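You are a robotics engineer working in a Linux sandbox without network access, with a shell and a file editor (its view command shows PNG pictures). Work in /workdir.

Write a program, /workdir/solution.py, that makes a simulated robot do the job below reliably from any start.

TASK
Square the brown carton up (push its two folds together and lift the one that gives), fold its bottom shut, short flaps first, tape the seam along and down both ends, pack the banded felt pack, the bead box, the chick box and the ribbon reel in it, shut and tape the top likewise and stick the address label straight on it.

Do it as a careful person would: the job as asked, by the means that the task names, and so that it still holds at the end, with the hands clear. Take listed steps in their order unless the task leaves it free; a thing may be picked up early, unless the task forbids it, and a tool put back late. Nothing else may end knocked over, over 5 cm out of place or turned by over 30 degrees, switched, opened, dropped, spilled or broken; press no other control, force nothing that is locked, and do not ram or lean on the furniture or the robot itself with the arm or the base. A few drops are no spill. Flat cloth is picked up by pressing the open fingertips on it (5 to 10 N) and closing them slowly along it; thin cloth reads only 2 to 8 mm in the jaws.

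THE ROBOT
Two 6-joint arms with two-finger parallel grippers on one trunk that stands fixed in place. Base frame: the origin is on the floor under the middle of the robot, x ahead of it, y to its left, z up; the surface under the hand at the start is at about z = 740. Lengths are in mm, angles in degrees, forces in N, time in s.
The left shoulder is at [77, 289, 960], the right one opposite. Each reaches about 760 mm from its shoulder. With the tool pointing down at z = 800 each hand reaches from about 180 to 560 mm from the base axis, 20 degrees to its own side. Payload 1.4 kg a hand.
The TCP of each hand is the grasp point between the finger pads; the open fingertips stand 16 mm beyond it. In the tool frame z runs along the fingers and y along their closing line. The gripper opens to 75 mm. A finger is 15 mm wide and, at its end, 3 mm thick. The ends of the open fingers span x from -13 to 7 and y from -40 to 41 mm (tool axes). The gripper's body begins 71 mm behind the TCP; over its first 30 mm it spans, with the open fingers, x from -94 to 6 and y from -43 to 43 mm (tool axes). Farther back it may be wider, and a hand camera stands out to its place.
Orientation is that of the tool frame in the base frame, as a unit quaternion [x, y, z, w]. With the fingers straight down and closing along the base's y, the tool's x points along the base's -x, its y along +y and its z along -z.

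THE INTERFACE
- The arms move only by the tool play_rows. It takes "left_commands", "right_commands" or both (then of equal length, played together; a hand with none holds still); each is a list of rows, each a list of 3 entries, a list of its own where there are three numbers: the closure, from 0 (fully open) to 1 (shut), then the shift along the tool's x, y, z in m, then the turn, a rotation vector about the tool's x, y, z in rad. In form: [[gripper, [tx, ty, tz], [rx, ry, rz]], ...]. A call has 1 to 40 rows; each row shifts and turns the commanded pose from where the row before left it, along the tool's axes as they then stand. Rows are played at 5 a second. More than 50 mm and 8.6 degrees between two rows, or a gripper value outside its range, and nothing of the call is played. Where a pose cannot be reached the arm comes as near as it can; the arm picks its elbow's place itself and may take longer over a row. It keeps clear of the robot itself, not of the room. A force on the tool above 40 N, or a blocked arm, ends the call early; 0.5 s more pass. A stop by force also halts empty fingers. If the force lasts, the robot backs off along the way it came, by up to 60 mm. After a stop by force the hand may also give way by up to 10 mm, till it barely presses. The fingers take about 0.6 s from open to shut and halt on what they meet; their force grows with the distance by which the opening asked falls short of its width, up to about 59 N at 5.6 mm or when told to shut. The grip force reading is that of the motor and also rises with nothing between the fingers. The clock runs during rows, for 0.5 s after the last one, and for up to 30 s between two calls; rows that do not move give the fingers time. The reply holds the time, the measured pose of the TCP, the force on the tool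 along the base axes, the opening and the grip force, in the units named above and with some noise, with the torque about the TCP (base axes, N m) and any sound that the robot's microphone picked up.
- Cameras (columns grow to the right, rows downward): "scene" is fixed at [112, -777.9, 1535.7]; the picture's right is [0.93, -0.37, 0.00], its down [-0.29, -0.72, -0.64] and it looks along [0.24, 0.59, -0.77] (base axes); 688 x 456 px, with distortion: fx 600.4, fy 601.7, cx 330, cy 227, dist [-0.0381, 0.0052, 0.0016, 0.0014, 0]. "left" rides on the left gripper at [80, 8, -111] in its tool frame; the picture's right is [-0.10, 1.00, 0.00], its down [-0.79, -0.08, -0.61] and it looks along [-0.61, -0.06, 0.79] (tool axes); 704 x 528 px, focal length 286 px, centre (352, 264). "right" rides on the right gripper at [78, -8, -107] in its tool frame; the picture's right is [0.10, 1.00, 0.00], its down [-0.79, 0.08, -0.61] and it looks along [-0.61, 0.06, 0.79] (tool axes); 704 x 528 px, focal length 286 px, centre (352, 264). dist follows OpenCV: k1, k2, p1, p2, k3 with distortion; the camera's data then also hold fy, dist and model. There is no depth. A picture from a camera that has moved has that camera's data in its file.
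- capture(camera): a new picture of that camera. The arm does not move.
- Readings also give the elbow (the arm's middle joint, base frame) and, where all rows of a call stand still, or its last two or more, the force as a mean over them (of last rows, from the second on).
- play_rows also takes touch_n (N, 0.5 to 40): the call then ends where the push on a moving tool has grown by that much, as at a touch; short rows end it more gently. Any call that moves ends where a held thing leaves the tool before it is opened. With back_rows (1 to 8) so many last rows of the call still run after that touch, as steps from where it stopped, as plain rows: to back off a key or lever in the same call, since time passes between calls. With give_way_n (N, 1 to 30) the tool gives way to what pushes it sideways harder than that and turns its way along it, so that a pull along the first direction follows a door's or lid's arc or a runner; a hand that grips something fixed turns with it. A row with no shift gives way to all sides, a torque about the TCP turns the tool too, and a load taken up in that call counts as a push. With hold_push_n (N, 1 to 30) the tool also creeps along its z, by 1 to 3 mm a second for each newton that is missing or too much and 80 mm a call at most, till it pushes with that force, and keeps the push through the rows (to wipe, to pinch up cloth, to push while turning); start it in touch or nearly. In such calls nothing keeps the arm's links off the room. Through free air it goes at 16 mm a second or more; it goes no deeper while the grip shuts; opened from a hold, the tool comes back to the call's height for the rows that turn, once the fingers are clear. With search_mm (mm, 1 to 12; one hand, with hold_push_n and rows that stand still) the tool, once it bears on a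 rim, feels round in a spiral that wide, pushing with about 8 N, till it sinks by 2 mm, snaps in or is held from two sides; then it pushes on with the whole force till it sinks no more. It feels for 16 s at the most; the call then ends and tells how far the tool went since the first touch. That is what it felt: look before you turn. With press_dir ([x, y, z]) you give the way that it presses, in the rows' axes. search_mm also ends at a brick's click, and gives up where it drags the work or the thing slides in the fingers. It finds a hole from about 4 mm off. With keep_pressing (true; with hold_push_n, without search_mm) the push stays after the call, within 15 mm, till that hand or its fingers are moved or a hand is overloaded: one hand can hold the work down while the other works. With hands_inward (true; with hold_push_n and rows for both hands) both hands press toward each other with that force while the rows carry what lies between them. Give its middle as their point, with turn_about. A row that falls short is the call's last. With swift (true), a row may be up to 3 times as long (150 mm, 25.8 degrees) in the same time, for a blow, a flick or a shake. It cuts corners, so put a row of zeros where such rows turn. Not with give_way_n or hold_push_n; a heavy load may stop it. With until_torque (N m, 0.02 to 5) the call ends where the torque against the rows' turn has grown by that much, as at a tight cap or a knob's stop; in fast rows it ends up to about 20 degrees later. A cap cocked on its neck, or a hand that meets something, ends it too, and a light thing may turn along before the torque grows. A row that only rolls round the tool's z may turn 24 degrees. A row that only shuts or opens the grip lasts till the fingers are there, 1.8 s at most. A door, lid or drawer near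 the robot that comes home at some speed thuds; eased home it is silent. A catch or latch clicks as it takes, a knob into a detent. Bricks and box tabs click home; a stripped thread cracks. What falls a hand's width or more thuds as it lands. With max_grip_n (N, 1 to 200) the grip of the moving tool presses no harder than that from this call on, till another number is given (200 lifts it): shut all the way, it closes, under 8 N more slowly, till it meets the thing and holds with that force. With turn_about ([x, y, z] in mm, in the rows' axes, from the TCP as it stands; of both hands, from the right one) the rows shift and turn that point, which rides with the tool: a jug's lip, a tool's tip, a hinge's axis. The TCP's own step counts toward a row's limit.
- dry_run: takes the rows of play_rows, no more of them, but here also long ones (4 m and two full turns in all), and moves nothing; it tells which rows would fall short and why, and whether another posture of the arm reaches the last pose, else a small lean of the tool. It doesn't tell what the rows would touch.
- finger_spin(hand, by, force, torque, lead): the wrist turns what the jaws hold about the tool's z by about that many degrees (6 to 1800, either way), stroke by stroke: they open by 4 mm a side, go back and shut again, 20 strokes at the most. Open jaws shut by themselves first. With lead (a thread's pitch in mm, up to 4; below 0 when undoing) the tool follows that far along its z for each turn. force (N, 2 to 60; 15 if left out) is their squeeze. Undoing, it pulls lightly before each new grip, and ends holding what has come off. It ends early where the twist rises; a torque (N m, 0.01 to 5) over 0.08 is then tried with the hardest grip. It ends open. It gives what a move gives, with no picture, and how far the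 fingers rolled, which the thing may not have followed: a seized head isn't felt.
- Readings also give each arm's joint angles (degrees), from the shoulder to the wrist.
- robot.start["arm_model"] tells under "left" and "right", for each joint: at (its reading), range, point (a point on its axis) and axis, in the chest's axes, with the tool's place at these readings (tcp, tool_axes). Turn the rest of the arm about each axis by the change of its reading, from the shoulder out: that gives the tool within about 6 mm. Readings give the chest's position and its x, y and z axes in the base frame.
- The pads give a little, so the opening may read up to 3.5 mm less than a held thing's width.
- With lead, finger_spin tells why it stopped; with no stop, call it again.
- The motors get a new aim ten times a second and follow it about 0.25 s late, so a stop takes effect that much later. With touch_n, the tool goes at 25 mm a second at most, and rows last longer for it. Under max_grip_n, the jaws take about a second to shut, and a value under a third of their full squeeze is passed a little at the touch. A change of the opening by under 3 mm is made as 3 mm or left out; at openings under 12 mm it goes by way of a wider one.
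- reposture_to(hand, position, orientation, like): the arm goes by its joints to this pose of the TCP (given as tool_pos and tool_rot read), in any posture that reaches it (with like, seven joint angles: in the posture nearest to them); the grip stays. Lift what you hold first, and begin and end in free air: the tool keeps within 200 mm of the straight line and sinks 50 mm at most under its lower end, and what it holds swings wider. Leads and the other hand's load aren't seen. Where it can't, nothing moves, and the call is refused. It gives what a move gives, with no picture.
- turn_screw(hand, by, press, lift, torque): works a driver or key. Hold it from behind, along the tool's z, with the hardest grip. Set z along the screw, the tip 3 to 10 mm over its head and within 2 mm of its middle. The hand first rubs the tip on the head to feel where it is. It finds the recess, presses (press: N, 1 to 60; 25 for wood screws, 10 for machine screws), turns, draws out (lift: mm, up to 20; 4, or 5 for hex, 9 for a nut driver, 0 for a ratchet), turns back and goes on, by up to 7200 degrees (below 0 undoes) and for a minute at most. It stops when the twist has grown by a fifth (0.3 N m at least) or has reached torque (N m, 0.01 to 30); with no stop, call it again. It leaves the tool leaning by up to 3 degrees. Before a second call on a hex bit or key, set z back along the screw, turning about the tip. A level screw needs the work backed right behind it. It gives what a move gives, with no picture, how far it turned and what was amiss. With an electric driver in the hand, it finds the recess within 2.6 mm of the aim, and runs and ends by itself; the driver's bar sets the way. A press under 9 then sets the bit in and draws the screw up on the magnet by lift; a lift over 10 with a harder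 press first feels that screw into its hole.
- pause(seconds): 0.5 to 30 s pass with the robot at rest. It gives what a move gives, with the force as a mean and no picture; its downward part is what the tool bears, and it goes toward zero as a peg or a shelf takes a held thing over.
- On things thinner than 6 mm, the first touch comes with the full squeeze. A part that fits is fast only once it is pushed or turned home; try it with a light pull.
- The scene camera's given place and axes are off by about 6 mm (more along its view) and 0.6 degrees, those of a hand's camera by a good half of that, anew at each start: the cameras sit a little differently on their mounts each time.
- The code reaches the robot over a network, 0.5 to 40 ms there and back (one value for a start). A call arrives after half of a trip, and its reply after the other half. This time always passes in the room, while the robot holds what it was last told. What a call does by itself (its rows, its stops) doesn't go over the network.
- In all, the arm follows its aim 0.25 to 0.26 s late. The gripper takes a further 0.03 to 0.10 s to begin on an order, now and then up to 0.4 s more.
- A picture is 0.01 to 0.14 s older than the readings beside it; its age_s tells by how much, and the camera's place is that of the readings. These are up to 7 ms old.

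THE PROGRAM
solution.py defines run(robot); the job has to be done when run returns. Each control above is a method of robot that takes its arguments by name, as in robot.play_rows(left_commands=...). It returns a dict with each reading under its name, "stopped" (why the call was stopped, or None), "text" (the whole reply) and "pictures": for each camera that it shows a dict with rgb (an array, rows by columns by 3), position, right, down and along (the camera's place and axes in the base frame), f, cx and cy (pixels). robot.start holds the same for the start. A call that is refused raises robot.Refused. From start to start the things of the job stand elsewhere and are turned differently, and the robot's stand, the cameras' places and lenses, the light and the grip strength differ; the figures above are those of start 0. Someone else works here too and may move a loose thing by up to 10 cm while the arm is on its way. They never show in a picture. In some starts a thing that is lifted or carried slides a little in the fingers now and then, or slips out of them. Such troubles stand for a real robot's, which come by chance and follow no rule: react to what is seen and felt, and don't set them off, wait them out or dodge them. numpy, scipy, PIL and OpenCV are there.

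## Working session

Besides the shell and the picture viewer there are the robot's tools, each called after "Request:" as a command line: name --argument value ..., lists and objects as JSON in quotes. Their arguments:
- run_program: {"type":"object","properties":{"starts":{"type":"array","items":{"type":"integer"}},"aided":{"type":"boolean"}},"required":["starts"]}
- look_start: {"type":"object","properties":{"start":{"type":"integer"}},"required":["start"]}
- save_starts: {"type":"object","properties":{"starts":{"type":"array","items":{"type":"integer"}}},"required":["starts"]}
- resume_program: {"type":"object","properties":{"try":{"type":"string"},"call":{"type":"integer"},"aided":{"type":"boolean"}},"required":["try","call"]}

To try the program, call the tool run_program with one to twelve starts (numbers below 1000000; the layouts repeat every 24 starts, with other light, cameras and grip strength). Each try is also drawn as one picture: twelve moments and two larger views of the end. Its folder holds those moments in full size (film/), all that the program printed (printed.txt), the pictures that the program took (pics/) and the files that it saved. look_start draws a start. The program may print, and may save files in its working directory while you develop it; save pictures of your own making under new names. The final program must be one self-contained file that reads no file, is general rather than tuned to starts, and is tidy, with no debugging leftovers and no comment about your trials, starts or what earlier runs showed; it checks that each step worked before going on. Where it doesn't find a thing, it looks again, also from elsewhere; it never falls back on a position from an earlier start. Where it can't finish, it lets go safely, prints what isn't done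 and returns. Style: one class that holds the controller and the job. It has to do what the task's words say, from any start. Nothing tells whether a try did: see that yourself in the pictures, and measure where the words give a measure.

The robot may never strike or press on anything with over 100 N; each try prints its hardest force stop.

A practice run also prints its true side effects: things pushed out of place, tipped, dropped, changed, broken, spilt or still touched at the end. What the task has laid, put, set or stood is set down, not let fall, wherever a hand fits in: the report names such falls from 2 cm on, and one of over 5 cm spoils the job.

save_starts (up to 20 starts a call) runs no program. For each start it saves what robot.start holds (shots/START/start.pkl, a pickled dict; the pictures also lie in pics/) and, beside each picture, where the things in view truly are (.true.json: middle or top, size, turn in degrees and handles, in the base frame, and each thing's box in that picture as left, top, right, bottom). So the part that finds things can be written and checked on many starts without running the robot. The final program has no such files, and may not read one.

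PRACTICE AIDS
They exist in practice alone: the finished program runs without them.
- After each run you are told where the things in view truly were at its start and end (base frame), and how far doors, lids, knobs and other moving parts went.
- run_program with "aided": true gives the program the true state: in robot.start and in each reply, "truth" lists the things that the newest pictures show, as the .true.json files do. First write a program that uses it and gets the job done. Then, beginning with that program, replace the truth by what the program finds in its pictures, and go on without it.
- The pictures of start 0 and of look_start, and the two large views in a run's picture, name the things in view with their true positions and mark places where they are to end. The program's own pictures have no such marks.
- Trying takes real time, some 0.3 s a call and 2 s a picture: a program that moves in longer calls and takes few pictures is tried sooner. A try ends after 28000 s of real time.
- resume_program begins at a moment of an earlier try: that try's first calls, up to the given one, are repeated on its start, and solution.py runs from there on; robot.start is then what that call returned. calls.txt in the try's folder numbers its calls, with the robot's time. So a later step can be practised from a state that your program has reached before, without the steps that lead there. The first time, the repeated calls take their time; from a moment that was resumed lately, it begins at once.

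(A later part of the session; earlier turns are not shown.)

Request:
resume_program --try "020_start1" --call 6 --aided true

```text
start 1: the program crashed; ended at 19 s after 0 calls; force stops 0; side effects: post carton right is still touched; post carton back is still touched; post carton left is still touched; picture: runs/021_start1/film.png
truly, at the start (base frame, mm): brown carton middle [433.0, -105.0, 742.0], turned -90.0 degrees; banded felt pack middle [288.0, 242.0, 753.0], turned 80.0 degrees; brown carton inside top [391.0, -105.0, 818.0], turned -90.0 degrees; bead box middle [372.0, 131.0, 754.0], turned 160.0 degrees; chick box middle [629.0, 25.0, 757.0], turned 136.0 degrees; ribbon reel middle [415.0, 279.0, 752.0], turned 103.0 degrees; address label middle [588.0, 155.0, 815.0], turned -90.0 degrees; brown carton left bottom flap middle [351.0, -70.0, 748.0], turned to 0.0 degrees (shut 90.0, open 0.0); brown carton front bottom flap middle [347.0, -105.0, 742.0], turned to 0.0 degrees (shut 90.0, open 0.0); brown carton left wall middle [433.0, -70.0, 748.0], turned to 2.0 degrees (shut 90.0, open 0.0); brown carton back bottom flap middle [347.0, -255.0, 751.0], turned to 0.0 degrees (shut 90.0, open 0.0); brown carton back wall middle [433.0, -255.0, 751.0], turned to 178.0 degrees (shut 90.0, open 0.0); brown carton right bottom flap middle [351.0, -290.0, 744.0], turned to -0.0 degrees (shut 90.0, open 0.0); brown carton left top flap middle [515.0, -70.0, 748.0], turned to 0.0 degrees (shut 90.0, open 0.0); brown carton front top flap middle [519.0, -105.0, 742.0], turned to 0.0 degrees (shut 90.0, open 0.0); brown carton right wall middle [433.0, -290.0, 744.0], turned to 2.0 degrees (shut 90.0, open 0.0)
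truly, at the end (base frame, mm): brown carton middle [433.0, -104.0, 745.0], turned -90.0 degrees; banded felt pack middle [288.0, 242.0, 753.0], turned 80.0 degrees; brown carton inside top [391.0, -107.0, 822.0], turned -90.0 degrees; bead box middle [372.0, 131.0, 754.0], turned 160.0 degrees; chick box middle [629.0, 25.0, 757.0], turned 136.0 degrees; ribbon reel middle [415.0, 279.0, 752.0], turned 103.0 degrees; address label middle [588.0, 155.0, 815.0], turned -90.0 degrees; brown carton left wall middle [433.0, 32.0, 821.0], turned to 111.0 degrees (shut 90.0, open 0.0); brown carton right wall middle [434.0, -191.0, 815.0], turned to 111.0 degrees (shut 90.0, open 0.0); brown carton left top flap middle [515.0, 33.0, 821.0], turned to 0.0 degrees (shut 90.0, open 0.0); brown carton left bottom flap middle [350.0, 32.0, 821.0], turned to 0.0 degrees (shut 90.0, open 0.0); brown carton right bottom flap middle [351.0, -191.0, 815.0], turned to -0.0 degrees (shut 90.0, open 0.0); brown carton right top flap middle [516.0, -191.0, 815.0], turned to -0.0 degrees (shut 90.0, open 0.0); brown carton back wall middle [433.0, -55.0, 891.0], turned to 69.0 degrees (shut 90.0, open 0.0); brown carton back bottom flap middle [347.0, -55.0, 891.0], turned to 0.0 degrees (shut 90.0, open 0.0); brown carton front top flap middle [520.0, -104.0, 745.0], turned to 0.0 degrees (shut 90.0, open 0.0)
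truly, parts that move: brown carton left bottom flap turns from 90 (shut) to 0 (open) degrees: 0 at the start, 0 to 0 on the way, 0 at the end; brown carton front bottom flap turns from 90 (shut) to 0 (open) degrees: 0 at the start, 0 to 0 on the way, 0 at the end; brown carton left wall turns from 90 (shut) to 0 (open) degrees: 2 at the start, 2 to 111 on the way, 111 at the end; brown carton back bottom flap turns from 90 (shut) to 0 (open) degrees: 0 at the start, 0 to 0 on the way, 0 at the end; brown carton back wall turns from 90 (shut) to 0 (open) degrees: 178 at the start, 69 to 178 on the way, 69 at the end; brown carton right bottom flap turns from 90 (shut) to 0 (open) degrees: -0 at the start, -0 to -0 on the way, -0 at the end; brown carton left top flap turns from 90 (shut) to 0 (open) degrees: 0 at the start, 0 to 0 on the way, 0 at the end; brown carton front top flap turns from 90 (shut) to 0 (open) degrees: 0 at the start, 0 to 0 on the way, 0 at the end
Traceback (most recent call last):
  File "solution.py", line 5, in run
    g=Rig(robot,CAL1); c,e,n=[g.mem[k] for k in 'cen']
                              ~~~~~^^^
KeyError: 'c'
```

```bash
cd /workdir; R=$(./last.sh); echo $R; cat $R/log.txt; python3 tile.py a 3 0.8 $R/p120.png $R/p140.png $R/p160.png
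```

```text
/workdir/runs/021_start1
no saved state
missing /workdir/runs/021_start1/p120.png
missing /workdir/runs/021_start1/p140.png
missing /workdir/runs/021_start1/p160.png[ WARN:0@0.006] global loadsave.cpp:275 findDecoder imread_('/workdir/runs/021_start1/p120.png'): can't open/read file: check file path/integrity
[ WARN:0@0.007] global loadsave.cpp:275 findDecoder imread_('/workdir/runs/021_start1/p140.png'): can't open/read file: check file path/integrity
[ WARN:0@0.007] global loadsave.cpp:275 findDecoder imread_('/workdir/runs/021_start1/p160.png'): can't open/read file: check file path/integrity
Traceback (most recent call last):
  File "/workdir/tile.py", line 14, in <module>
    H=max(i.shape[0] for i in ims); W=max(i.shape[1] for i in ims)
ValueError: max() iterable argument is empty
```

View /workdir/v/a.png

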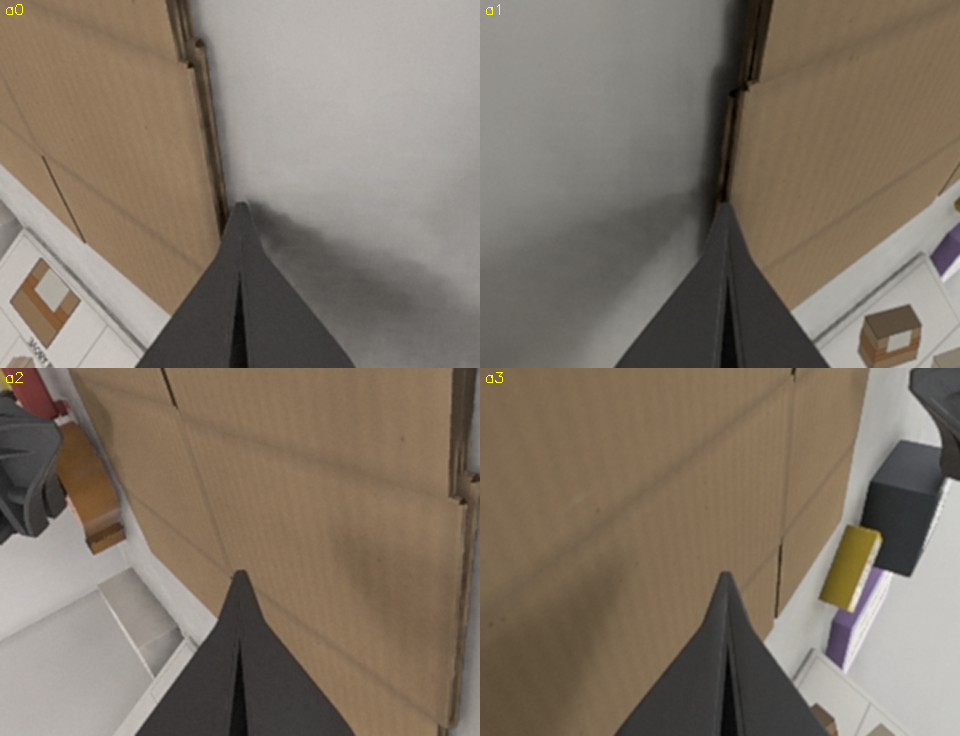

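```bash
cd /workdir; ls st; ls runs/021_start1; cat runs/021_start1/calls.txt; cat runs/021_start1/printed.txt | head
```

```text
10.4_428.7_-290.2.pk
10.6_434.4_-369.2.pk
14.7_428.3_-288.2.pk
14.9_434.9_-305.0.pk
18.8_427.5_-184.8.pk
19.1_435.1_-184.3.pk
19.7_427.5_-194.2.pk
20.0_435.2_-192.9.pk
20.6_427.5_-250.8.pk
20.9_435.2_-249.7.pk
3.5_434.7_-387.5.pk
3.6_435.0_-388.0.pk
5.2_435.1_-387.4.pk
5.3_436.5_-387.2.pk
7.3_432.4_-348.2.pk
7.4_434.6_-373.7.pk
calls.txt
film
film.png
log.txt
printed.txt
solution.py
1 3.6 s play_rows
2 5.3 s play_rows
3 7.4 s play_rows
4 10.6 s play_rows
5 14.9 s play_rows
6 19.1 s play_rows
Traceback (most recent call last):
  File "solution.py", line 5, in run
    g=Rig(robot,CAL1); c,e,n=[g.mem[k] for k in 'cen']
                              ~~~~~^^^
KeyError: 'c'
```

```bash
cd /workdir; python3 - <<'E'
s=open('lib.py').read()
s=s.replace("""        f='/workdir/st/%s.pk'%s.key()
        if s.r['t']>0 and os.path.exists(f): s.cmd,s.grip,s.mem,s.truth=pickle.load(open(f,'rb'))
        elif s.r['t']>0: print('no saved state')
""","""        if s.r['t']>0:
            k=A(*map(float,s.key().split('_'))); fs=os.listdir('/workdir/st'); d=[np.abs((A(*map(float,f[:-3].split('_')))-k)*(3,1,1)).sum() for f in fs]; f=fs[int(np.argmin(d))]
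            print('state',s.key(),f); s.cmd,s.grip,s.mem,T=pickle.load(open('/workdir/st/'+f,'rb')); s.truth={**T,**s.truth}
""")
s=s.replace("def save(s): pickle.dump(","def save(s):\n        if 'runs' in os.getcwd(): pickle.dump(")
open('lib.py','w').write(s)
E
```

```text
(no output)
```

Request:
resume_program --try "020_start1" --call 6 --aided true

```text
start 1: the program ran to its end; ended at 89 s after 28 calls; force stops 0; side effects: post carton right is still touched; picture: runs/022_start1/film.png
truly, at the start (base frame, mm): brown carton middle [433.0, -105.0, 742.0], turned -90.0 degrees; banded felt pack middle [288.0, 242.0, 753.0], turned 80.0 degrees; brown carton inside top [391.0, -105.0, 818.0], turned -90.0 degrees; bead box middle [372.0, 131.0, 754.0], turned 160.0 degrees; chick box middle [629.0, 25.0, 757.0], turned 136.0 degrees; ribbon reel middle [415.0, 279.0, 752.0], turned 103.0 degrees; address label middle [588.0, 155.0, 815.0], turned -90.0 degrees; brown carton left bottom flap middle [351.0, -70.0, 748.0], turned to 0.0 degrees (shut 90.0, open 0.0); brown carton front bottom flap middle [347.0, -105.0, 742.0], turned to 0.0 degrees (shut 90.0, open 0.0); brown carton left wall middle [433.0, -70.0, 748.0], turned to 2.0 degrees (shut 90.0, open 0.0); brown carton back bottom flap middle [347.0, -255.0, 751.0], turned to 0.0 degrees (shut 90.0, open 0.0); brown carton back wall middle [433.0, -255.0, 751.0], turned to 178.0 degrees (shut 90.0, open 0.0); brown carton right bottom flap middle [351.0, -290.0, 744.0], turned to -0.0 degrees (shut 90.0, open 0.0); brown carton left top flap middle [515.0, -70.0, 748.0], turned to 0.0 degrees (shut 90.0, open 0.0); brown carton front top flap middle [519.0, -105.0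, 742.0], turned to 0.0 degrees (shut 90.0, open 0.0); brown carton right wall middle [433.0, -290.0, 744.0], turned to 2.0 degrees (shut 90.0, open 0.0)
truly, at the end (base frame, mm): brown carton middle [412.0, -81.0, 742.0], turned -100.0 degrees; banded felt pack middle [288.0, 242.0, 753.0], turned 80.0 degrees; brown carton inside top [370.0, -73.0, 819.0], turned -100.0 degrees; bead box middle [375.0, 159.0, 754.0], turned 172.0 degrees; chick box middle [629.0, 25.0, 757.0], turned 136.0 degrees; ribbon reel middle [415.0, 279.0, 752.0], turned 103.0 degrees; address label middle [588.0, 155.0, 815.0], turned -90.0 degrees; brown carton right wall middle [394.0, -183.0, 819.0], turned to 95.5 degrees (shut 90.0, open 0.0); brown carton right top flap middle [475.0, -197.0, 819.0], turned to -0.0 degrees (shut 90.0, open 0.0); brown carton right bottom flap middle [312.0, -170.0, 818.0], turned to -0.0 degrees (shut 90.0, open 0.0); brown carton back wall middle [414.0, -66.0, 895.0], turned to 84.5 degrees (shut 90.0, open 0.0); brown carton back top flap middle [499.0, -81.0, 896.0], turned to -1.3 degrees (shut 90.0, open 0.0); brown carton back bottom flap middle [329.0, -51.0, 895.0], turned to 0.0 degrees (shut 90.0, open 0.0); brown carton front top flap middle [497.0, -95.0, 742.0], turned to -0.4 degrees (shut 90.0, open 0.0); brown carton front bottom flap middle [326.0, -66.0, 742.0], turned to 0.5 degrees (shut 90.0, open 0.0); brown carton left bottom flap middle [350.0, 51.0, 818.0], turned to 0.2 degrees (shut 90.0, open 0.0)
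truly, parts that move: brown carton left bottom flap turns from 90 (shut) to 0 (open) degrees: 0 at the start, 0 to 0.2 on the way, 0.2 at the end; brown carton front bottom flap turns from 90 (shut) to 0 (open) degrees: 0 at the start, 0 to 0.5 on the way, 0.5 at the end; brown carton left wall turns from 90 (shut) to 0 (open) degrees: 2 at the start, 2 to 121.5 on the way, 62.9 at the end; brown carton back bottom flap turns from 90 (shut) to 0 (open) degrees: 0 at the start, 0 to 0 on the way, 0 at the end; brown carton back wall turns from 90 (shut) to 0 (open) degrees: 178 at the start, 45 to 178 on the way, 84.5 at the end; brown carton right bottom flap turns from 90 (shut) to 0 (open) degrees: -0 at the start, -0 to -0 on the way, -0 at the end; brown carton left top flap turns from 90 (shut) to 0 (open) degrees: 0 at the start, 0 to 0 on the way, 0 at the end; brown carton front top flap turns from 90 (shut) to 0 (open) degrees: 0 at the start, -0.8 to 0.3 on the way, -0.4 at the end
```

```bash
cd /workdir; R=$(./last.sh); echo $R; cat $R/log.txt; python3 tile.py a 3 0.8 $R/p120.png $R/p140.png $R/p160.png
```

```text
/workdir/runs/022_start1
state 19.1_434.8_-184.5 19.1_435.1_-184.3.pk
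  22.4 clear L p[336 248 929] e[5.7 -2.2 -0.9] 0.4° F[0 -0 0] w4.1 
   BOX [432 -79 814] x [0.02 -1.00 0.00] z [1.00 0.02 0.00] lw:109 rw:109
  23.7 push 120 R p[420 -152 883] e[7.0 0.8 9.1] 1.9° F[0 0 3] w17.0 
   BOX [431 -64 808] x [0.02 -1.00 -0.00] z [1.00 0.02 -0.00] lw:122 rw:122
  29.3 back R p[418 -304 885] e[5.1 -0.7 7.8] 1.9° F[-0 -0 1] w17.0 
   BOX [432 -139 809] x [0.01 -1.00 -0.00] z [1.00 0.01 -0.00] rw:61
  32.8 fwd R p[415 -200 897] e[1.9 -3.1 3.6] 0.3° F[-1 -1 0] w17.0 
  34.7 push 130 R p[440 -125 901] e[27.5 10.5 38.4] 9.0° F[-1 -1 8] w17.4 
   BOX [447 -5 818] x [-0.05 -1.00 0.00] z [1.00 -0.05 -0.00] rw:97
  41.2 back R p[413 -302 879] e[-0.0 0.7 1.6] 0.4° F[-2 0 0] w17.0 
   BOX [440 -46 810] x [-0.09 -1.00 -0.00] z [1.00 -0.09 -0.00] lw:62 rw:62
  44.7 fwd R p[414 -198 896] e[1.4 -1.4 2.4] 0.4° F[-0 -0 1] w17.0 
  47.2 push 140 R p[445 -87 899] e[31.6 26.0 58.8] 13.3° F[-2 -2 11] w17.8 
   BOX [451 15 816] x [-0.10 -0.99 0.00] z [0.99 -0.10 -0.00] btf:-3 rw:104
  54.4 back R p[411 -302 880] e[-1.4 1.4 2.6] 0.5° F[-1 0 0] w17.0 
   BOX [439 -30 811] x [-0.14 -0.99 -0.00] z [0.99 -0.14 0.01] btf:-1 lw:63 rw:63
  57.9 fwd R p[413 -197 895] e[-0.1 -0.1 0.8] 0.3° F[0 -1 1] w17.0 
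  60.8 push 150 R p[437 -81 860] e[24.3 19.9 36.1] 9.0° F[-1 0 8] w17.4 
   BOX [444 -3 796] x [-0.23 -0.97 0.00] z [0.97 -0.23 0.00] btf:-5 rw:135
  68.8 back R p[413 -301 881] e[-0.0 1.6 4.4] 0.3° F[0 0 1] w17.0 
   BOX [412 -129 808] x [-0.17 -0.99 0.00] z [0.99 -0.17 0.01] btf:-1 ftf:-1 rw:59
  72.4 fwd R p[419 -195 904] e[6.2 1.8 9.8] 1.9° F[2 -0 2] w17.0 
  75.9 push 160 R p[450 -76 858] e[37.1 11.1 62.7] 11.5° F[-8 -11 21] w17.0 
   BOX [446 2 796] x [-0.20 -0.98 0.00] z [0.98 -0.20 0.00] btf:-9 rw:135
  84.4 back R p[412 -295 886] e[-1.2 2.4 5.9] 0.7° F[-0 1 -0] w17.0 
  85.1 back R p[411 -301 883] e[-1.8 2.2 5.6] 0.5° F[-0 1 1] w17.0 
   BOX [406 -129 809] x [-0.16 -0.99 0.00] z [0.99 -0.16 0.01] btf:-1 ftf:-1 rw:61
  88.7 fwd R p[413 -199 897] e[0.5 -2.4 3.1] 0.3° F[0 -0 1] w17.0 
```

View /workdir/v/a.png

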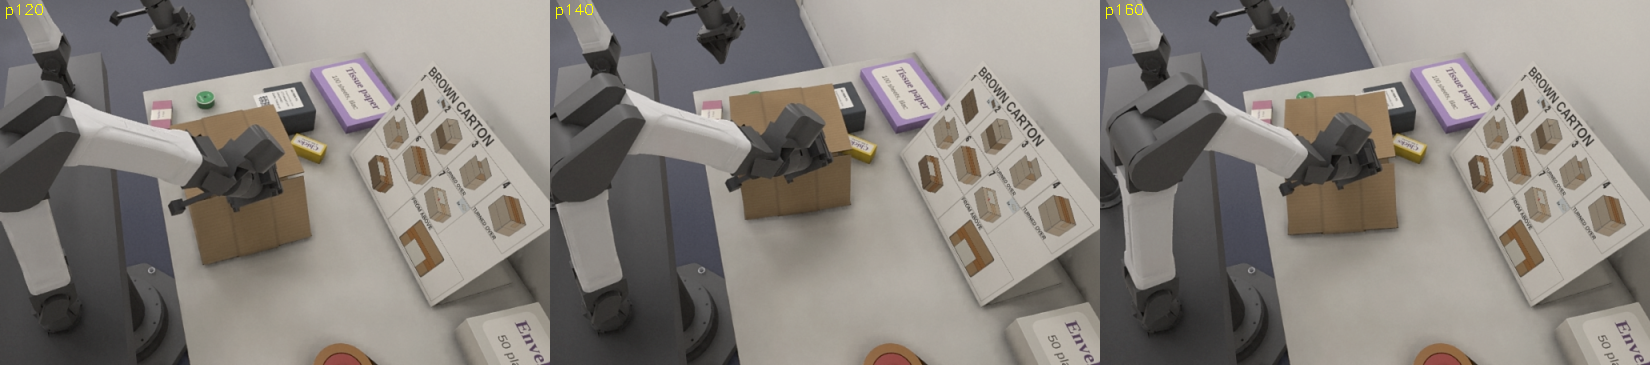

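```bash
cd /workdir; cat > solution.py <<'E'
import sys; sys.path.insert(0,'/workdir')
from lib import *
from exp import *
def run(robot):
    g=Rig(robot,CAL1); c,e,n=[g.mem[k] for k in 'cen']
    RR=g.pose('right')[1]; PR=A(-3,0,16)
    def P(th,r=150): return c+(110+r*np.cos(np.radians(th)))*e+Z*(r*np.sin(np.radians(th))+5)
    jgo(g,left=[(g.cmd['left'][0]+A(0,60,60),g.cmd['left'][1]),(A(330,250,930),down(-30,20))],tag='clear')
    p0=g.cmd['right'][0]; d=p0-P(108)
    g.go('right',*[(P(a)+d-Z*3,RR) for a in np.arange(112,137,4)],mm=12,tag='push')
    show(g,'p'); robot.pause(seconds=2)
    g.go('right',*[(P(a,150+max(0,125-a)*1.2)+d,RR) for a in np.arange(130,89,-5)],mm=20,tag='back')
    show(g)
    g.by('right',A(-50,-150,30)); show(g); robot.pause(seconds=10); show(g,'A')
E
```

```text
(no output)
```

Request:
resume_program --try "020_start1" --call 6 --aided true

```text
start 1: the program ran to its end; ended at 41 s after 10 calls; force stops 0; side effects: none; picture: runs/023_start1/film.png
truly, at the start (base frame, mm): brown carton middle [433.0, -105.0, 742.0], turned -90.0 degrees; banded felt pack middle [288.0, 242.0, 753.0], turned 80.0 degrees; brown carton inside top [391.0, -105.0, 818.0], turned -90.0 degrees; bead box middle [372.0, 131.0, 754.0], turned 160.0 degrees; chick box middle [629.0, 25.0, 757.0], turned 136.0 degrees; ribbon reel middle [415.0, 279.0, 752.0], turned 103.0 degrees; address label middle [588.0, 155.0, 815.0], turned -90.0 degrees; brown carton left bottom flap middle [351.0, -70.0, 748.0], turned to 0.0 degrees (shut 90.0, open 0.0); brown carton front bottom flap middle [347.0, -105.0, 742.0], turned to 0.0 degrees (shut 90.0, open 0.0); brown carton left wall middle [433.0, -70.0, 748.0], turned to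 2.0 degrees (shut 90.0, open 0.0); brown carton back bottom flap middle [347.0, -255.0, 751.0], turned to 0.0 degrees (shut 90.0, open 0.0); brown carton back wall middle [433.0, -255.0, 751.0], turned to 178.0 degrees (shut 90.0, open 0.0); brown carton right bottom flap middle [351.0, -290.0, 744.0], turned to -0.0 degrees (shut 90.0, open 0.0); brown carton left top flap middle [515.0, -70.0, 748.0], turned to 0.0 degrees (shut 90.0, open 0.0); brown carton front top flap middle [519.0, -105.0, 742.0], turned to 0.0 degrees (shut 90.0, open 0.0); brown carton right wall middle [433.0, -290.0, 744.0], turned to 2.0 degrees (shut 90.0, open 0.0)
truly, at the end (base frame, mm): brown carton middle [431.0, -100.0, 742.0], turned -89.0 degrees; banded felt pack middle [288.0, 242.0, 753.0], turned 80.0 degrees; brown carton inside top [389.0, -101.0, 818.0], turned -89.0 degrees; bead box middle [372.0, 131.0, 754.0], turned 160.0 degrees; chick box middle [629.0, 25.0, 757.0], turned 136.0 degrees; ribbon reel middle [415.0, 279.0, 752.0], turned 103.0 degrees; address label middle [588.0, 155.0, 815.0], turned -90.0 degrees; brown carton right bottom flap middle [351.0, -220.0, 818.0], turned to -0.0 degrees (shut 90.0, open 0.0); brown carton right wall middle [434.0, -218.0, 818.0], turned to 85.0 degrees (shut 90.0, open 0.0); brown carton right top flap middle [516.0, -217.0, 818.0], turned to -0.0 degrees (shut 90.0, open 0.0); brown carton left bottom flap middle [347.0, 4.0, 819.0], turned to 0.0 degrees (shut 90.0, open 0.0); brown carton back bottom flap middle [345.0, -114.0, 895.0], turned to 0.0 degrees (shut 90.0, open 0.0); red tape gun middle [467.0, -523.0, 769.0], turned 5.0 degrees; brown carton back wall middle [432.0, -113.0, 895.0], turned to 95.0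 degrees (shut 90.0, open 0.0); brown carton left wall middle [430.0, 6.0, 819.0], turned to 85.0 degrees (shut 90.0, open 0.0); brown carton back top flap middle [518.0, -111.0, 895.0], turned to 0.0 degrees (shut 90.0, open 0.0)
truly, parts that move: brown carton left bottom flap turns from 90 (shut) to 0 (open) degrees: 0 at the start, 0 to 0 on the way, 0 at the end; brown carton front bottom flap turns from 90 (shut) to 0 (open) degrees: 0 at the start, 0 to 0.5 on the way, 0.5 at the end; brown carton left wall turns from 90 (shut) to 0 (open) degrees: 2 at the start, 2 to 135 on the way, 85 at the end; brown carton back bottom flap turns from 90 (shut) to 0 (open) degrees: 0 at the start, 0 to 0 on the way, 0 at the end; brown carton back wall turns from 90 (shut) to 0 (open) degrees: 178 at the start, 45 to 178 on the way, 95 at the end; brown carton right bottom flap turns from 90 (shut) to 0 (open) degrees: -0 at the start, -0 to -0 on the way, -0 at the end; brown carton left top flap turns from 90 (shut) to 0 (open) degrees: 0 at the start, 0 to 0 on the way, 0 at the end; brown carton front top flap turns from 90 (shut) to 0 (open) degrees: 0 at the start, 0 to 0 on the way, 0 at the end
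```

```bash
cd /workdir; R=$(./last.sh); echo $R; cat $R/log.txt; tail -n 3 $R/calls.txt
```

```text
/workdir/runs/023_start1
state 19.1_434.8_-184.5 19.1_435.1_-184.3.pk
  22.4 clear L p[335 247 930] e[5.1 -2.8 -0.4] 0.3° F[2 0 1] w4.1 
  24.3 push R p[423 -121 862] e[10.4 -1.1 13.9] 2.7° F[0 -2 3] w17.0 
   BOX [430 -47 796] x [0.02 -1.00 0.00] z [1.00 0.02 -0.00] lw:135 rw:135
  29.2 back R p[414 -228 936] e[1.1 -0.1 -3.3] 0.6° F[-1 0 -0] w17.0 
   BOX [432 -106 818] x [0.02 -1.00 0.00] z [1.00 0.02 -0.00] lw:86 rw:86
  30.9  R p[363 -377 969] e[0.2 0.7 -0.5] 0.5° F[-2 2 -1] w17.0 
   BOX [432 -106 818] x [0.02 -1.00 -0.00] z [1.00 0.02 -0.00] lw:85 rw:85
   BOX [432 -106 818] x [0.02 -1.00 -0.00] z [1.00 0.02 -0.00] lw:85 rw:85
14 30.9 s capture
15 41.4 s pause
16 41.4 s capture
```

```bash
cd /workdir
cat > solution.py <<'E'
import sys; sys.path.insert(0,'/workdir')
from lib import *
from exp import *
def run(robot):
    g=Rig(robot,CAL1)
    c,B=show(g)
    B=level(B)
    quarter(g,c,B,X,-1,A(0,0,-10),c,30,20,-30,Z,tag='q')
    c,B=show(g,'B')
E
```

```text
(no output)
```

Request:
resume_program --try "023_start1" --call 16 --aided true

```text
start 1: the program ran to its end; ended at 61 s after 9 calls; force stops 0; side effects: none; picture: runs/024_start1/film.png
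truly, at the start (base frame, mm): brown carton middle [433.0, -105.0, 742.0], turned -90.0 degrees; banded felt pack middle [288.0, 242.0, 753.0], turned 80.0 degrees; brown carton inside top [391.0, -105.0, 818.0], turned -90.0 degrees; bead box middle [372.0, 131.0, 754.0], turned 160.0 degrees; chick box middle [629.0, 25.0, 757.0], turned 136.0 degrees; ribbon reel middle [415.0, 279.0, 752.0], turned 103.0 degrees; address label middle [588.0, 155.0, 815.0], turned -90.0 degrees; brown carton left bottom flap middle [351.0, -70.0, 748.0], turned to 0.0 degrees (shut 90.0, open 0.0); brown carton front bottom flap middle [347.0, -105.0, 742.0], turned to 0.0 degrees (shut 90.0, open 0.0); brown carton left wall middle [433.0, -70.0, 748.0], turned to 2.0 degrees (shut 90.0, open 0.0); brown carton back bottom flap middle [347.0, -255.0, 751.0], turned to 0.0 degrees (shut 90.0, open 0.0); brown carton back wall middle [433.0, -255.0, 751.0], turned to 178.0 degrees (shut 90.0, open 0.0); brown carton right bottom flap middle [351.0, -290.0, 744.0], turned to -0.0 degrees (shut 90.0, open 0.0); brown carton left top flap middle [515.0, -70.0, 748.0], turned to 0.0 degrees (shut 90.0, open 0.0); brown carton front top flap middle [519.0, -105.0, 742.0], turned to 0.0 degrees (shut 90.0, open 0.0); brown carton right wall middle [433.0, -290.0, 744.0], turned to 2.0 degrees (shut 90.0, open 0.0)
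truly, at the end (base frame, mm): brown carton middle [421.0, -63.0, 742.0], turned -86.0 degrees; banded felt pack middle [288.0, 242.0, 753.0], turned 80.0 degrees; brown carton inside top [379.0, -66.0, 818.0], turned -86.0 degrees; bead box middle [372.0, 131.0, 754.0], turned 160.0 degrees; chick box middle [629.0, 25.0, 757.0], turned 136.0 degrees; ribbon reel middle [415.0, 279.0, 752.0], turned 103.0 degrees; address label middle [588.0, 155.0, 815.0], turned -90.0 degrees; brown carton left wall middle [416.0, 7.0, 808.0], turned to 56.8 degrees (shut 90.0, open 0.0); brown carton right wall middle [431.0, -216.0, 805.0], turned to 56.8 degrees (shut 90.0, open 0.0); brown carton left top flap middle [499.0, 12.0, 808.0], turned to 0.0 degrees (shut 90.0, open 0.0); brown carton back wall middle [426.0, -145.0, 871.0], turned to 123.2 degrees (shut 90.0, open 0.0); brown carton right bottom flap middle [349.0, -221.0, 805.0], turned to -0.0 degrees (shut 90.0, open 0.0); brown carton right top flap middle [513.0, -210.0, 805.0], turned to -0.0 degrees (shut 90.0, open 0.0); brown carton left bottom flap middle [334.0, 1.0, 808.0], turned to 0.0 degrees (shut 90.0, open 0.0); brown carton back bottom flap middle [340.0, -151.0, 871.0], turned to 0.0 degrees (shut 90.0, open 0.0); brown carton back top flap middle [513.0, -139.0, 871.0], turned to 0.0 degrees (shut 90.0, open 0.0)
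truly, parts that move: brown carton left bottom flap turns from 90 (shut) to 0 (open) degrees: 0 at the start, 0 to 0 on the way, 0 at the end; brown carton front bottom flap turns from 90 (shut) to 0 (open) degrees: 0 at the start, 0 to 0.5 on the way, 0.4 at the end; brown carton left wall turns from 90 (shut) to 0 (open) degrees: 2 at the start, 2 to 135 on the way, 56.8 at the end; brown carton back bottom flap turns from 90 (shut) to 0 (open) degrees: 0 at the start, 0 to 0 on the way, 0 at the end; brown carton back wall turns from 90 (shut) to 0 (open) degrees: 178 at the start, 45 to 178 on the way, 123.2 at the end; brown carton right bottom flap turns from 90 (shut) to 0 (open) degrees: -0 at the start, -0 to -0 on the way, -0 at the end; brown carton left top flap turns from 90 (shut) to 0 (open) degrees: 0 at the start, 0 to 0 on the way, 0 at the end; brown carton front top flap turns from 90 (shut) to 0 (open) degrees: 0 at the start, 0 to 0 on the way, 0 at the end
```

```bash
cd /workdir; R=$(./last.sh); echo $R; cat $R/log.txt; tail -n 3 $R/calls.txt
```

```text
/workdir/runs/024_start1
state 41.4_341.5_-369.1 30.9_341.8_-368.8.pk
   BOX [432 -106 818] x [0.02 -1.00 -0.00] z [1.00 0.02 -0.00] lw:85 rw:85
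  46.4 q near L p[419 57 819] e[-0.2 1.5 1.0] 0.3° F[0 0 2] w59.9 R p[424 -261 832] e[1.7 1.2 3.1] 0.4° F[1 -0 1] w0.0 
  49.2 q squeeze L p[416 22 821] e[7.0 17.5 -9.6] 4.4° F[-2 5 -1] w59.9 R p[421 -229 829] e[5.0 -18.7 -9.2] 4.3° F[-1 -5 -1] w0.0 
  53.8 q L p[417 7 917] e[0.0 -0.4 0.5] 0.4° F[-0 0 0] w59.9 R p[419 -212 917] e[-0.2 -2.8 -8.6] 1.3° F[0 -0 -0] w0.0 
   BOX [422 -80 828] x [0.07 -0.99 0.08] z [1.00 0.07 -0.00] lw:80 rw:80
      err [-10 26 -69] [-3 -45 5]
  58.3 q L p[426 3 906] e[3.6 -8.2 27.5] 6.8° F[-0 -1 5] w59.9 R p[426 -210 904] e[0.0 -1.0 10.0] 0.6° F[-1 -1 2] w0.0 
   BOX [422 -86 816] x [0.06 -1.00 0.00] z [1.00 0.06 0.00] lw:73 rw:73
      err [-10 20 -48] [4 -90 2]
  61.1 q release L p[425 54 874] e[-2.2 -2.0 3.4] 1.0° F[-3 -1 1] w59.9 R p[432 -258 887] e[-0.5 4.2 2.6] 0.5° F[-1 1 0] w0.0 
   BOX [424 -104 807] x [0.07 -1.00 -0.00] z [1.00 0.07 0.00] lw:57 rw:57
23 58.3 s capture
24 61.1 s play_rows
25 61.1 s capture
```

```bash
cd /workdir; R=$(./last.sh); ls $R/film; python3 tile.py a 3 0.9 $R/film/*0[5-9]*.png $R/q5.png
```

```text
00_15s.png
01_22s.png
02_29s.png
03_41s.png
04_41s.png
05_41s.png
06_41s.png
07_49s.png
08_54s.png
09_58s.png
10_61s.png
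11_61s.png
```

View /workdir/runs/024_start1/film.png

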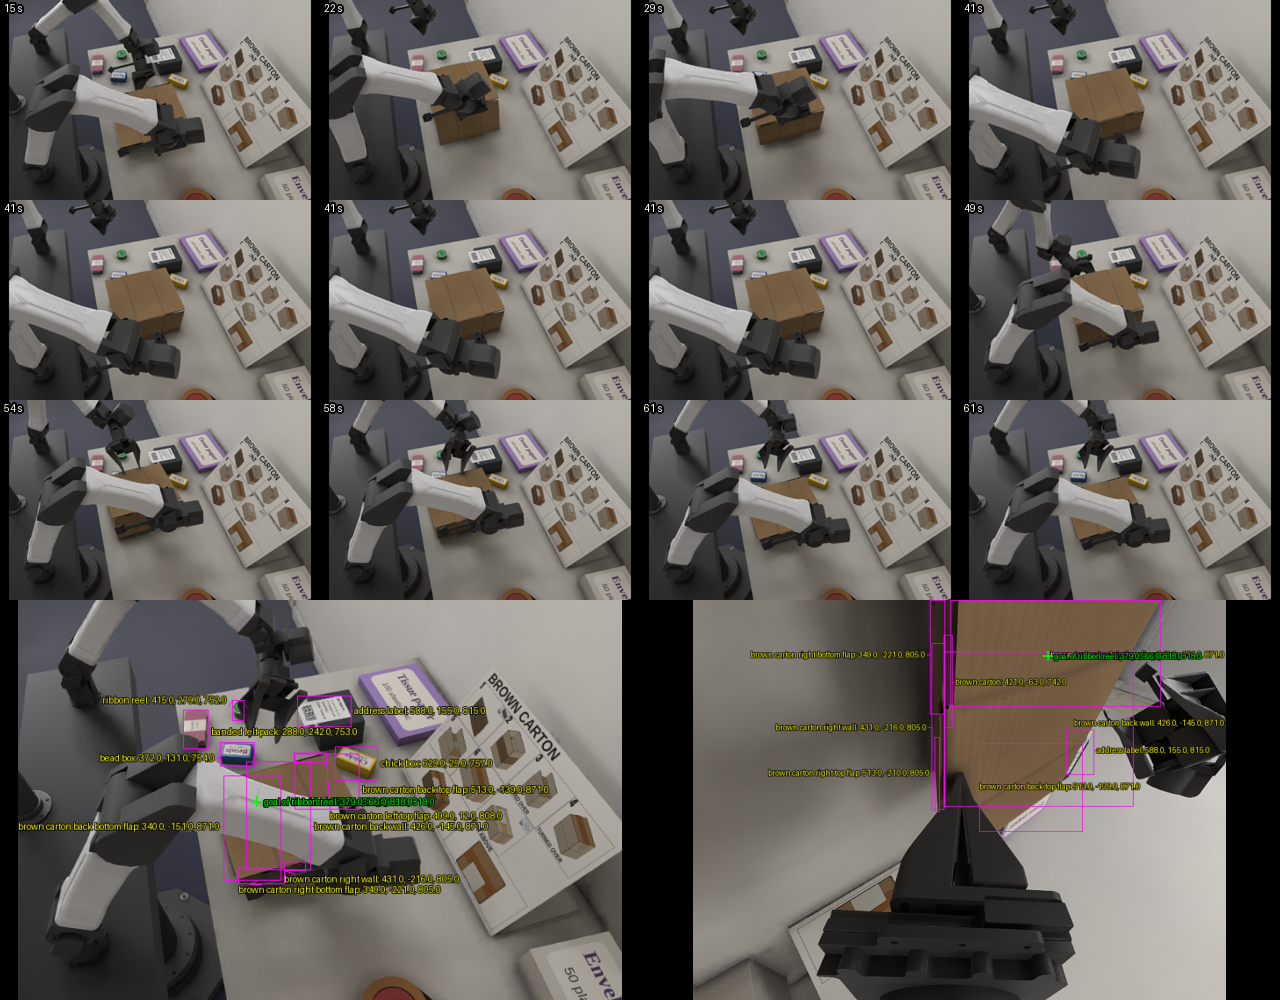

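```bash
cd /workdir; python3 - <<'E'
s=open('exp.py').read()
s=s.replace("""    for ks in(range(1,n//2+1),range(n//2+1,n)):
""","""    for ks in([[k] for k in range(0,n)] if FINE else (range(1,n//2+1),range(n//2+1,n))):
""")
s=s.replace("""        cb,Bb=show(g,'%s%d'%(tag,ks[-1])); print(""","""        cb,Bb=box_pose(g); print('      tips in box',*[f0(Bb.T@(tip(g,h,hands[h][2])-cb)) for h in hands],g.carton().split('|')[0].strip(),end=''); print(""")
s=s.replace("HALF=A(","FINE=True\nHALF=A(")
open('exp.py','w').write(s)
E
```

```text
(no output)
```

Request:
resume_program --try "023_start1" --call 16 --aided true

```text
start 1: the program ran to its end; ended at 66 s after 16 calls; force stops 0; side effects: none; picture: runs/025_start1/film.png
truly, at the start (base frame, mm): brown carton middle [433.0, -105.0, 742.0], turned -90.0 degrees; banded felt pack middle [288.0, 242.0, 753.0], turned 80.0 degrees; brown carton inside top [391.0, -105.0, 818.0], turned -90.0 degrees; bead box middle [372.0, 131.0, 754.0], turned 160.0 degrees; chick box middle [629.0, 25.0, 757.0], turned 136.0 degrees; ribbon reel middle [415.0, 279.0, 752.0], turned 103.0 degrees; address label middle [588.0, 155.0, 815.0], turned -90.0 degrees; brown carton left bottom flap middle [351.0, -70.0, 748.0], turned to 0.0 degrees (shut 90.0, open 0.0); brown carton front bottom flap middle [347.0, -105.0, 742.0], turned to 0.0 degrees (shut 90.0, open 0.0); brown carton left wall middle [433.0, -70.0, 748.0], turned to 2.0 degrees (shut 90.0, open 0.0); brown carton back bottom flap middle [347.0, -255.0, 751.0], turned to 0.0 degrees (shut 90.0, open 0.0); brown carton back wall middle [433.0, -255.0, 751.0], turned to 178.0 degrees (shut 90.0, open 0.0); brown carton right bottom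 flap middle [351.0, -290.0, 744.0], turned to -0.0 degrees (shut 90.0, open 0.0); brown carton left top flap middle [515.0, -70.0, 748.0], turned to 0.0 degrees (shut 90.0, open 0.0); brown carton front top flap middle [519.0, -105.0, 742.0], turned to 0.0 degrees (shut 90.0, open 0.0); brown carton right wall middle [433.0, -290.0, 744.0], turned to 2.0 degrees (shut 90.0, open 0.0)
truly, at the end (base frame, mm): brown carton middle [422.0, -65.0, 742.0], turned -86.0 degrees; banded felt pack middle [288.0, 242.0, 753.0], turned 80.0 degrees; bead box middle [372.0, 131.0, 754.0], turned 160.0 degrees; chick box middle [629.0, 25.0, 757.0], turned 136.0 degrees; ribbon reel middle [415.0, 279.0, 752.0], turned 103.0 degrees; address label middle [588.0, 155.0, 815.0], turned -90.0 degrees; brown carton left wall middle [417.0, 5.0, 808.0], turned to 57.1 degrees (shut 90.0, open 0.0); brown carton right wall middle [432.0, -217.0, 806.0], turned to 57.1 degrees (shut 90.0, open 0.0); brown carton left top flap middle [499.0, 11.0, 808.0], turned to 0.0 degrees (shut 90.0, open 0.0); brown carton back wall middle [427.0, -146.0, 871.0], turned to 122.9 degrees (shut 90.0, open 0.0); brown carton right bottom flap middle [349.0, -223.0, 806.0], turned to -0.0 degrees (shut 90.0, open 0.0); brown carton right top flap middle [514.0, -212.0, 806.0], turned to -0.0 degrees (shut 90.0, open 0.0); brown carton left bottom flap middle [335.0, 0.0, 808.0], turned to 0.0 degrees (shut 90.0, open 0.0); brown carton back bottom flap middle [341.0, -152.0, 871.0], turned to 0.0 degrees (shut 90.0, open 0.0); brown carton back top flap middle [513.0, -141.0, 871.0], turned to 0.0 degrees (shut 90.0, open 0.0); brown carton front top flap middle [508.0, -60.0, 742.0], turned to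 0.6 degrees (shut 90.0, open 0.0)
truly, parts that move: brown carton left bottom flap turns from 90 (shut) to 0 (open) degrees: 0 at the start, 0 to 0 on the way, 0 at the end; brown carton front bottom flap turns from 90 (shut) to 0 (open) degrees: 0 at the start, 0 to 0.7 on the way, 0.7 at the end; brown carton left wall turns from 90 (shut) to 0 (open) degrees: 2 at the start, 2 to 89.2 on the way, 57.1 at the end; brown carton back bottom flap turns from 90 (shut) to 0 (open) degrees: 0 at the start, 0 to 0 on the way, 0 at the end; brown carton back wall turns from 90 (shut) to 0 (open) degrees: 178 at the start, 90.8 to 178 on the way, 122.9 at the end; brown carton right bottom flap turns from 90 (shut) to 0 (open) degrees: -0 at the start, -0 to -0 on the way, -0 at the end; brown carton left top flap turns from 90 (shut) to 0 (open) degrees: 0 at the start, 0 to 0 on the way, 0 at the end; brown carton front top flap turns from 90 (shut) to 0 (open) degrees: 0 at the start, 0 to 0.6 on the way, 0.6 at the end
```

```bash
cd /workdir; R=$(./last.sh); echo $R; cat $R/log.txt
```

```text
/workdir/runs/025_start1
state 41.4_341.5_-369.1 30.9_341.8_-368.8.pk
   BOX [432 -106 819] x [0.02 -1.00 -0.00] z [1.00 0.02 -0.00] lw:85 rw:85
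  46.4 q near L p[419 58 819] e[0.2 1.8 1.0] 0.5° F[0 0 2] w59.9 R p[424 -262 831] e[2.1 0.6 2.7] 0.7° F[1 -0 1] w0.0 
  49.1 q squeeze L p[416 22 822] e[6.9 16.9 -8.4] 4.4° F[-0 5 0] w59.9 R p[421 -229 829] e[5.0 -19.2 -9.4] 4.4° F[0 -6 -1] w0.0 
  49.8 q L p[416 22 822] e[5.9 17.7 -11.9] 4.8° F[0 5 -0] w59.9 R p[421 -229 829] e[4.8 -19.7 -11.0] 4.6° F[0 -6 -1] w0.0 
      tips in box [-108 -4 -14] [111 0 -12] lw:89 rw:89      err [0 1 0] [-0 0 0]
  51.0 q L p[417 20 845] e[5.1 15.7 -18.2] 5.1° F[-0 4 -1] w59.9 R p[419 -228 856] e[3.0 -18.9 -13.0] 4.5° F[-0 -4 -1] w0.0 
      tips in box [-103 -26 -10] [112 -0 -12] fbf:1 lw:80 rw:80      err [-2 2 -14] [-7 -9 1]
  52.3 q L p[414 9 878] e[1.2 4.1 -5.6] 1.2° F[0 1 0] w59.9 R p[419 -222 878] e[2.0 -12.4 -10.7] 3.1° F[-0 -2 -1] w0.0 
      tips in box [-79 -58 -5] [112 1 -12] fbf:1 lw:60 rw:60      err [-7 6 -22] [-13 -19 5]
  53.7 q L p[413 7 894] e[-1.0 1.6 -4.9] 0.8° F[-1 0 -1] w59.9 R p[418 -217 897] e[1.2 -7.3 -7.9] 2.2° F[-1 -1 -1] w0.0 
      tips in box [-66 -70 -6] [114 -2 -12] fbf:1 lw:57 rw:57      err [-8 11 -29] [-17 -28 8]
  55.0 q L p[416 6 907] e[-0.1 -0.3 -3.2] 0.7° F[-1 -0 -1] w59.9 R p[419 -215 910] e[0.6 -5.2 -7.9] 1.9° F[0 -1 0] w0.0 
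      tips in box [-57 -80 -4] [118 -8 -13] fbf:1 lw:58 rw:58      err [-7 14 -37] [-17 -37 10]
  56.5 q L p[417 7 919] e[-0.2 -0.1 2.2] 0.6° F[-2 -0 -1] w59.9 R p[419 -212 920] e[0.3 -2.9 -5.6] 1.0° F[-1 0 0] w0.0 
      tips in box [-69 -105 -3] [118 -93 -10] fbf:1 lw:79 rw:79      err [-9 26 -80] [2 -45 3]
  57.8 q L p[417 7 920] e[-1.4 -0.8 0.3] 0.7° F[-1 0 -1] w59.9 R p[420 -212 924] e[-0.1 -2.5 -6.2] 1.1° F[-0 -1 -0] w0.0 
      tips in box [-70 -106 -3] [118 -97 -9] fbf:1 lw:78 rw:78      err [-9 26 -83] [2 -54 3]
  59.1 q L p[418 8 917] e[-1.3 -0.5 -0.3] 0.7° F[-1 0 0] w59.9 R p[422 -212 926] e[-0.0 -2.6 -3.1] 0.9° F[-2 0 -1] w0.0 
      tips in box [-70 -104 -1] [118 -100 -8] lw:78 rw:78      err [-9 26 -82] [3 -63 2]
  60.5 q L p[421 9 911] e[0.0 -0.1 -0.4] 0.5° F[-3 1 -0] w59.9 R p[423 -211 926] e[0.3 -2.2 1.1] 0.9° F[-0 -0 0] w0.0 
      tips in box [-71 -98 2] [117 -99 -6] lw:78 rw:78      err [-9 26 -76] [3 -72 2]
  61.8 q L p[423 8 907] e[1.3 -2.6 6.6] 2.1° F[-2 -0 2] w59.9 R p[426 -211 916] e[1.2 -2.1 0.6] 1.0° F[0 -1 1] w0.0 
      tips in box [-73 -96 5] [113 -90 -3] lw:75 rw:75      err [-9 22 -67] [3 -81 2]
  63.2 q L p[427 4 906] e[4.5 -7.8 27.7] 6.5° F[2 -2 5] w59.9 R p[428 -210 904] e[1.7 -0.3 10.0] 0.8° F[1 -1 1] w0.0 
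      tips in box [-73 -96 9] [109 -79 -1] lw:73 rw:73      err [-8 19 -48] [4 -90 2]
  65.9 q release L p[426 52 874] e[-0.6 -3.5 3.1] 1.2° F[-2 -0 1] w59.9 R p[432 -259 887] e[-0.6 3.0 3.1] 0.5° F[-2 1 1] w0.0 
   BOX [425 -106 807] x [0.07 -1.00 -0.00] z [1.00 0.07 0.00] lw:57 rw:57
```

```bash
cd /workdir; cat > solution.py <<'E'
import sys; sys.path.insert(0,'/workdir')
from lib import *
from exp import *
def run(robot):
    g=Rig(robot,CAL1)
    c,B=show(g)
    B=level(B); d=B[:,0]; n=np.cross(Z,d)
    x=rot(d,-30)@B@Z; gam=np.radians(30); RL=frame(d*np.cos(gam)+x*np.sin(gam),x)
    RR=frame(-Z-d*np.tan(np.radians(40))+n*np.tan(np.radians(10)),-n); sr=-np.sign(RR[:,1]@d)
    H={'left':(c-d*113.5,d,A(-10,0,16),60,RL),'right':(c+d*113.5,-d,A(0,3*sr,16),0,RR)}
    def way(h,f,back=0,up=0):
        P,N,pt,w,R=H[h]; return loaded(h,at(P-back*N+up*Z,R,pt,g=1-w/75),f*N,pt)
    def rep(tag):
        cb,Bb=box_pose(g); print('      ',tag,'tips in box',*[f1(Bb.T@(tip(g,h,H[h][2]+A(0,s,0))-cb)) for h,s in(('left',-31),('left',31),('right',0))],g.carton().split('|')[0].strip(),f1(cb),f2(Bb[:,0]),f2(Bb[:,2]))
    jgo(g,**{h:[way(h,0,30,90),way(h,0,30)] for h in H})
    for f,b in((0,4),(1,0),(2,0),(4,0)):
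        g.move(**{h:[way(h,f,b)] for h in H},mm=6,deg=2); rep('F%d'%f)
    g.snap('left','l0'); g.snap('right','r0')
    for up in(4,8,12,16,20,30):
        g.move(**{h:[way(h,4,0,up)] for h in H},mm=6,deg=2); rep('up%d'%up)
    g.snap('left','l1'); g.snap('right','r1')
E
```

```text
(no output)
```

Request:
resume_program --try "023_start1" --call 16 --aided true

```text
start 1: the program ran to its end; ended at 55 s after 16 calls; force stops 0; side effects: post carton right is still touched; post carton left is still touched; picture: runs/026_start1/film.png
truly, at the start (base frame, mm): brown carton middle [433.0, -105.0, 742.0], turned -90.0 degrees; banded felt pack middle [288.0, 242.0, 753.0], turned 80.0 degrees; brown carton inside top [391.0, -105.0, 818.0], turned -90.0 degrees; bead box middle [372.0, 131.0, 754.0], turned 160.0 degrees; chick box middle [629.0, 25.0, 757.0], turned 136.0 degrees; ribbon reel middle [415.0, 279.0, 752.0], turned 103.0 degrees; address label middle [588.0, 155.0, 815.0], turned -90.0 degrees; brown carton left bottom flap middle [351.0, -70.0, 748.0], turned to 0.0 degrees (shut 90.0, open 0.0); brown carton front bottom flap middle [347.0, -105.0, 742.0], turned to 0.0 degrees (shut 90.0, open 0.0); brown carton left wall middle [433.0, -70.0, 748.0], turned to 2.0 degrees (shut 90.0, open 0.0); brown carton back bottom flap middle [347.0, -255.0, 751.0], turned to 0.0 degrees (shut 90.0, open 0.0); brown carton back wall middle [433.0, -255.0, 751.0], turned to 178.0 degrees (shut 90.0, open 0.0); brown carton right bottom flap middle [351.0, -290.0, 744.0], turned to -0.0 degrees (shut 90.0, open 0.0); brown carton left top flap middle [515.0, -70.0, 748.0], turned to 0.0 degrees (shut 90.0, open 0.0); brown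 carton front top flap middle [519.0, -105.0, 742.0], turned to 0.0 degrees (shut 90.0, open 0.0); brown carton right wall middle [433.0, -290.0, 744.0], turned to 2.0 degrees (shut 90.0, open 0.0)
truly, at the end (base frame, mm): brown carton middle [420.0, -103.0, 764.0], turned -88.0 degrees; banded felt pack middle [288.0, 242.0, 753.0], turned 80.0 degrees; chick box middle [629.0, 25.0, 757.0], turned 136.0 degrees; ribbon reel middle [415.0, 279.0, 752.0], turned 103.0 degrees; address label middle [588.0, 155.0, 815.0], turned -90.0 degrees; brown carton right wall middle [433.0, -216.0, 845.0], turned to 85.9 degrees (shut 90.0, open 0.0); brown carton left wall middle [426.0, 7.0, 835.0], turned to 85.9 degrees (shut 90.0, open 0.0); brown carton right bottom flap middle [351.0, -218.0, 854.0], turned to -0.0 degrees (shut 90.0, open 0.0); brown carton left top flap middle [508.0, 10.0, 826.0], turned to 0.0 degrees (shut 90.0, open 0.0); brown carton left bottom flap middle [344.0, 5.0, 845.0], turned to 0.0 degrees (shut 90.0, open 0.0); brown carton right top flap middle [515.0, -214.0, 835.0], turned to -0.0 degrees (shut 90.0, open 0.0); brown carton back wall middle [438.0, -106.0, 916.0], turned to 94.1 degrees (shut 90.0, open 0.0); brown carton back bottom flap middle [353.0, -108.0, 926.0], turned to 0.0 degrees (shut 90.0, open 0.0); brown carton back top flap middle [524.0, -104.0, 906.0], turned to 0.0 degrees (shut 90.0, open 0.0); brown carton front top flap middle [506.0, -100.0, 754.0], turned to 0.1 degrees (shut 90.0, open 0.0); brown carton front bottom flap middle [335.0, -105.0, 774.0], turned to 0.4 degrees (shut 90.0, open 0.0)
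truly, parts that move: brown carton left bottom flap turns from 90 (shut) to 0 (open) degrees: 0 at the start, 0 to 0 on the way, 0 at the end; brown carton front bottom flap turns from 90 (shut) to 0 (open) degrees: 0 at the start, 0 to 0.4 on the way, 0.4 at the end; brown carton left wall turns from 90 (shut) to 0 (open) degrees: 2 at the start, 2 to 85.9 on the way, 85.9 at the end; brown carton back bottom flap turns from 90 (shut) to 0 (open) degrees: 0 at the start, 0 to 0 on the way, 0 at the end; brown carton back wall turns from 90 (shut) to 0 (open) degrees: 178 at the start, 94.1 to 178 on the way, 94.1 at the end; brown carton right bottom flap turns from 90 (shut) to 0 (open) degrees: -0 at the start, -0 to -0 on the way, -0 at the end; brown carton left top flap turns from 90 (shut) to 0 (open) degrees: 0 at the start, 0 to 0 on the way, 0 at the end; brown carton front top flap turns from 90 (shut) to 0 (open) degrees: 0 at the start, 0 to 0.1 on the way, 0.1 at the end
```

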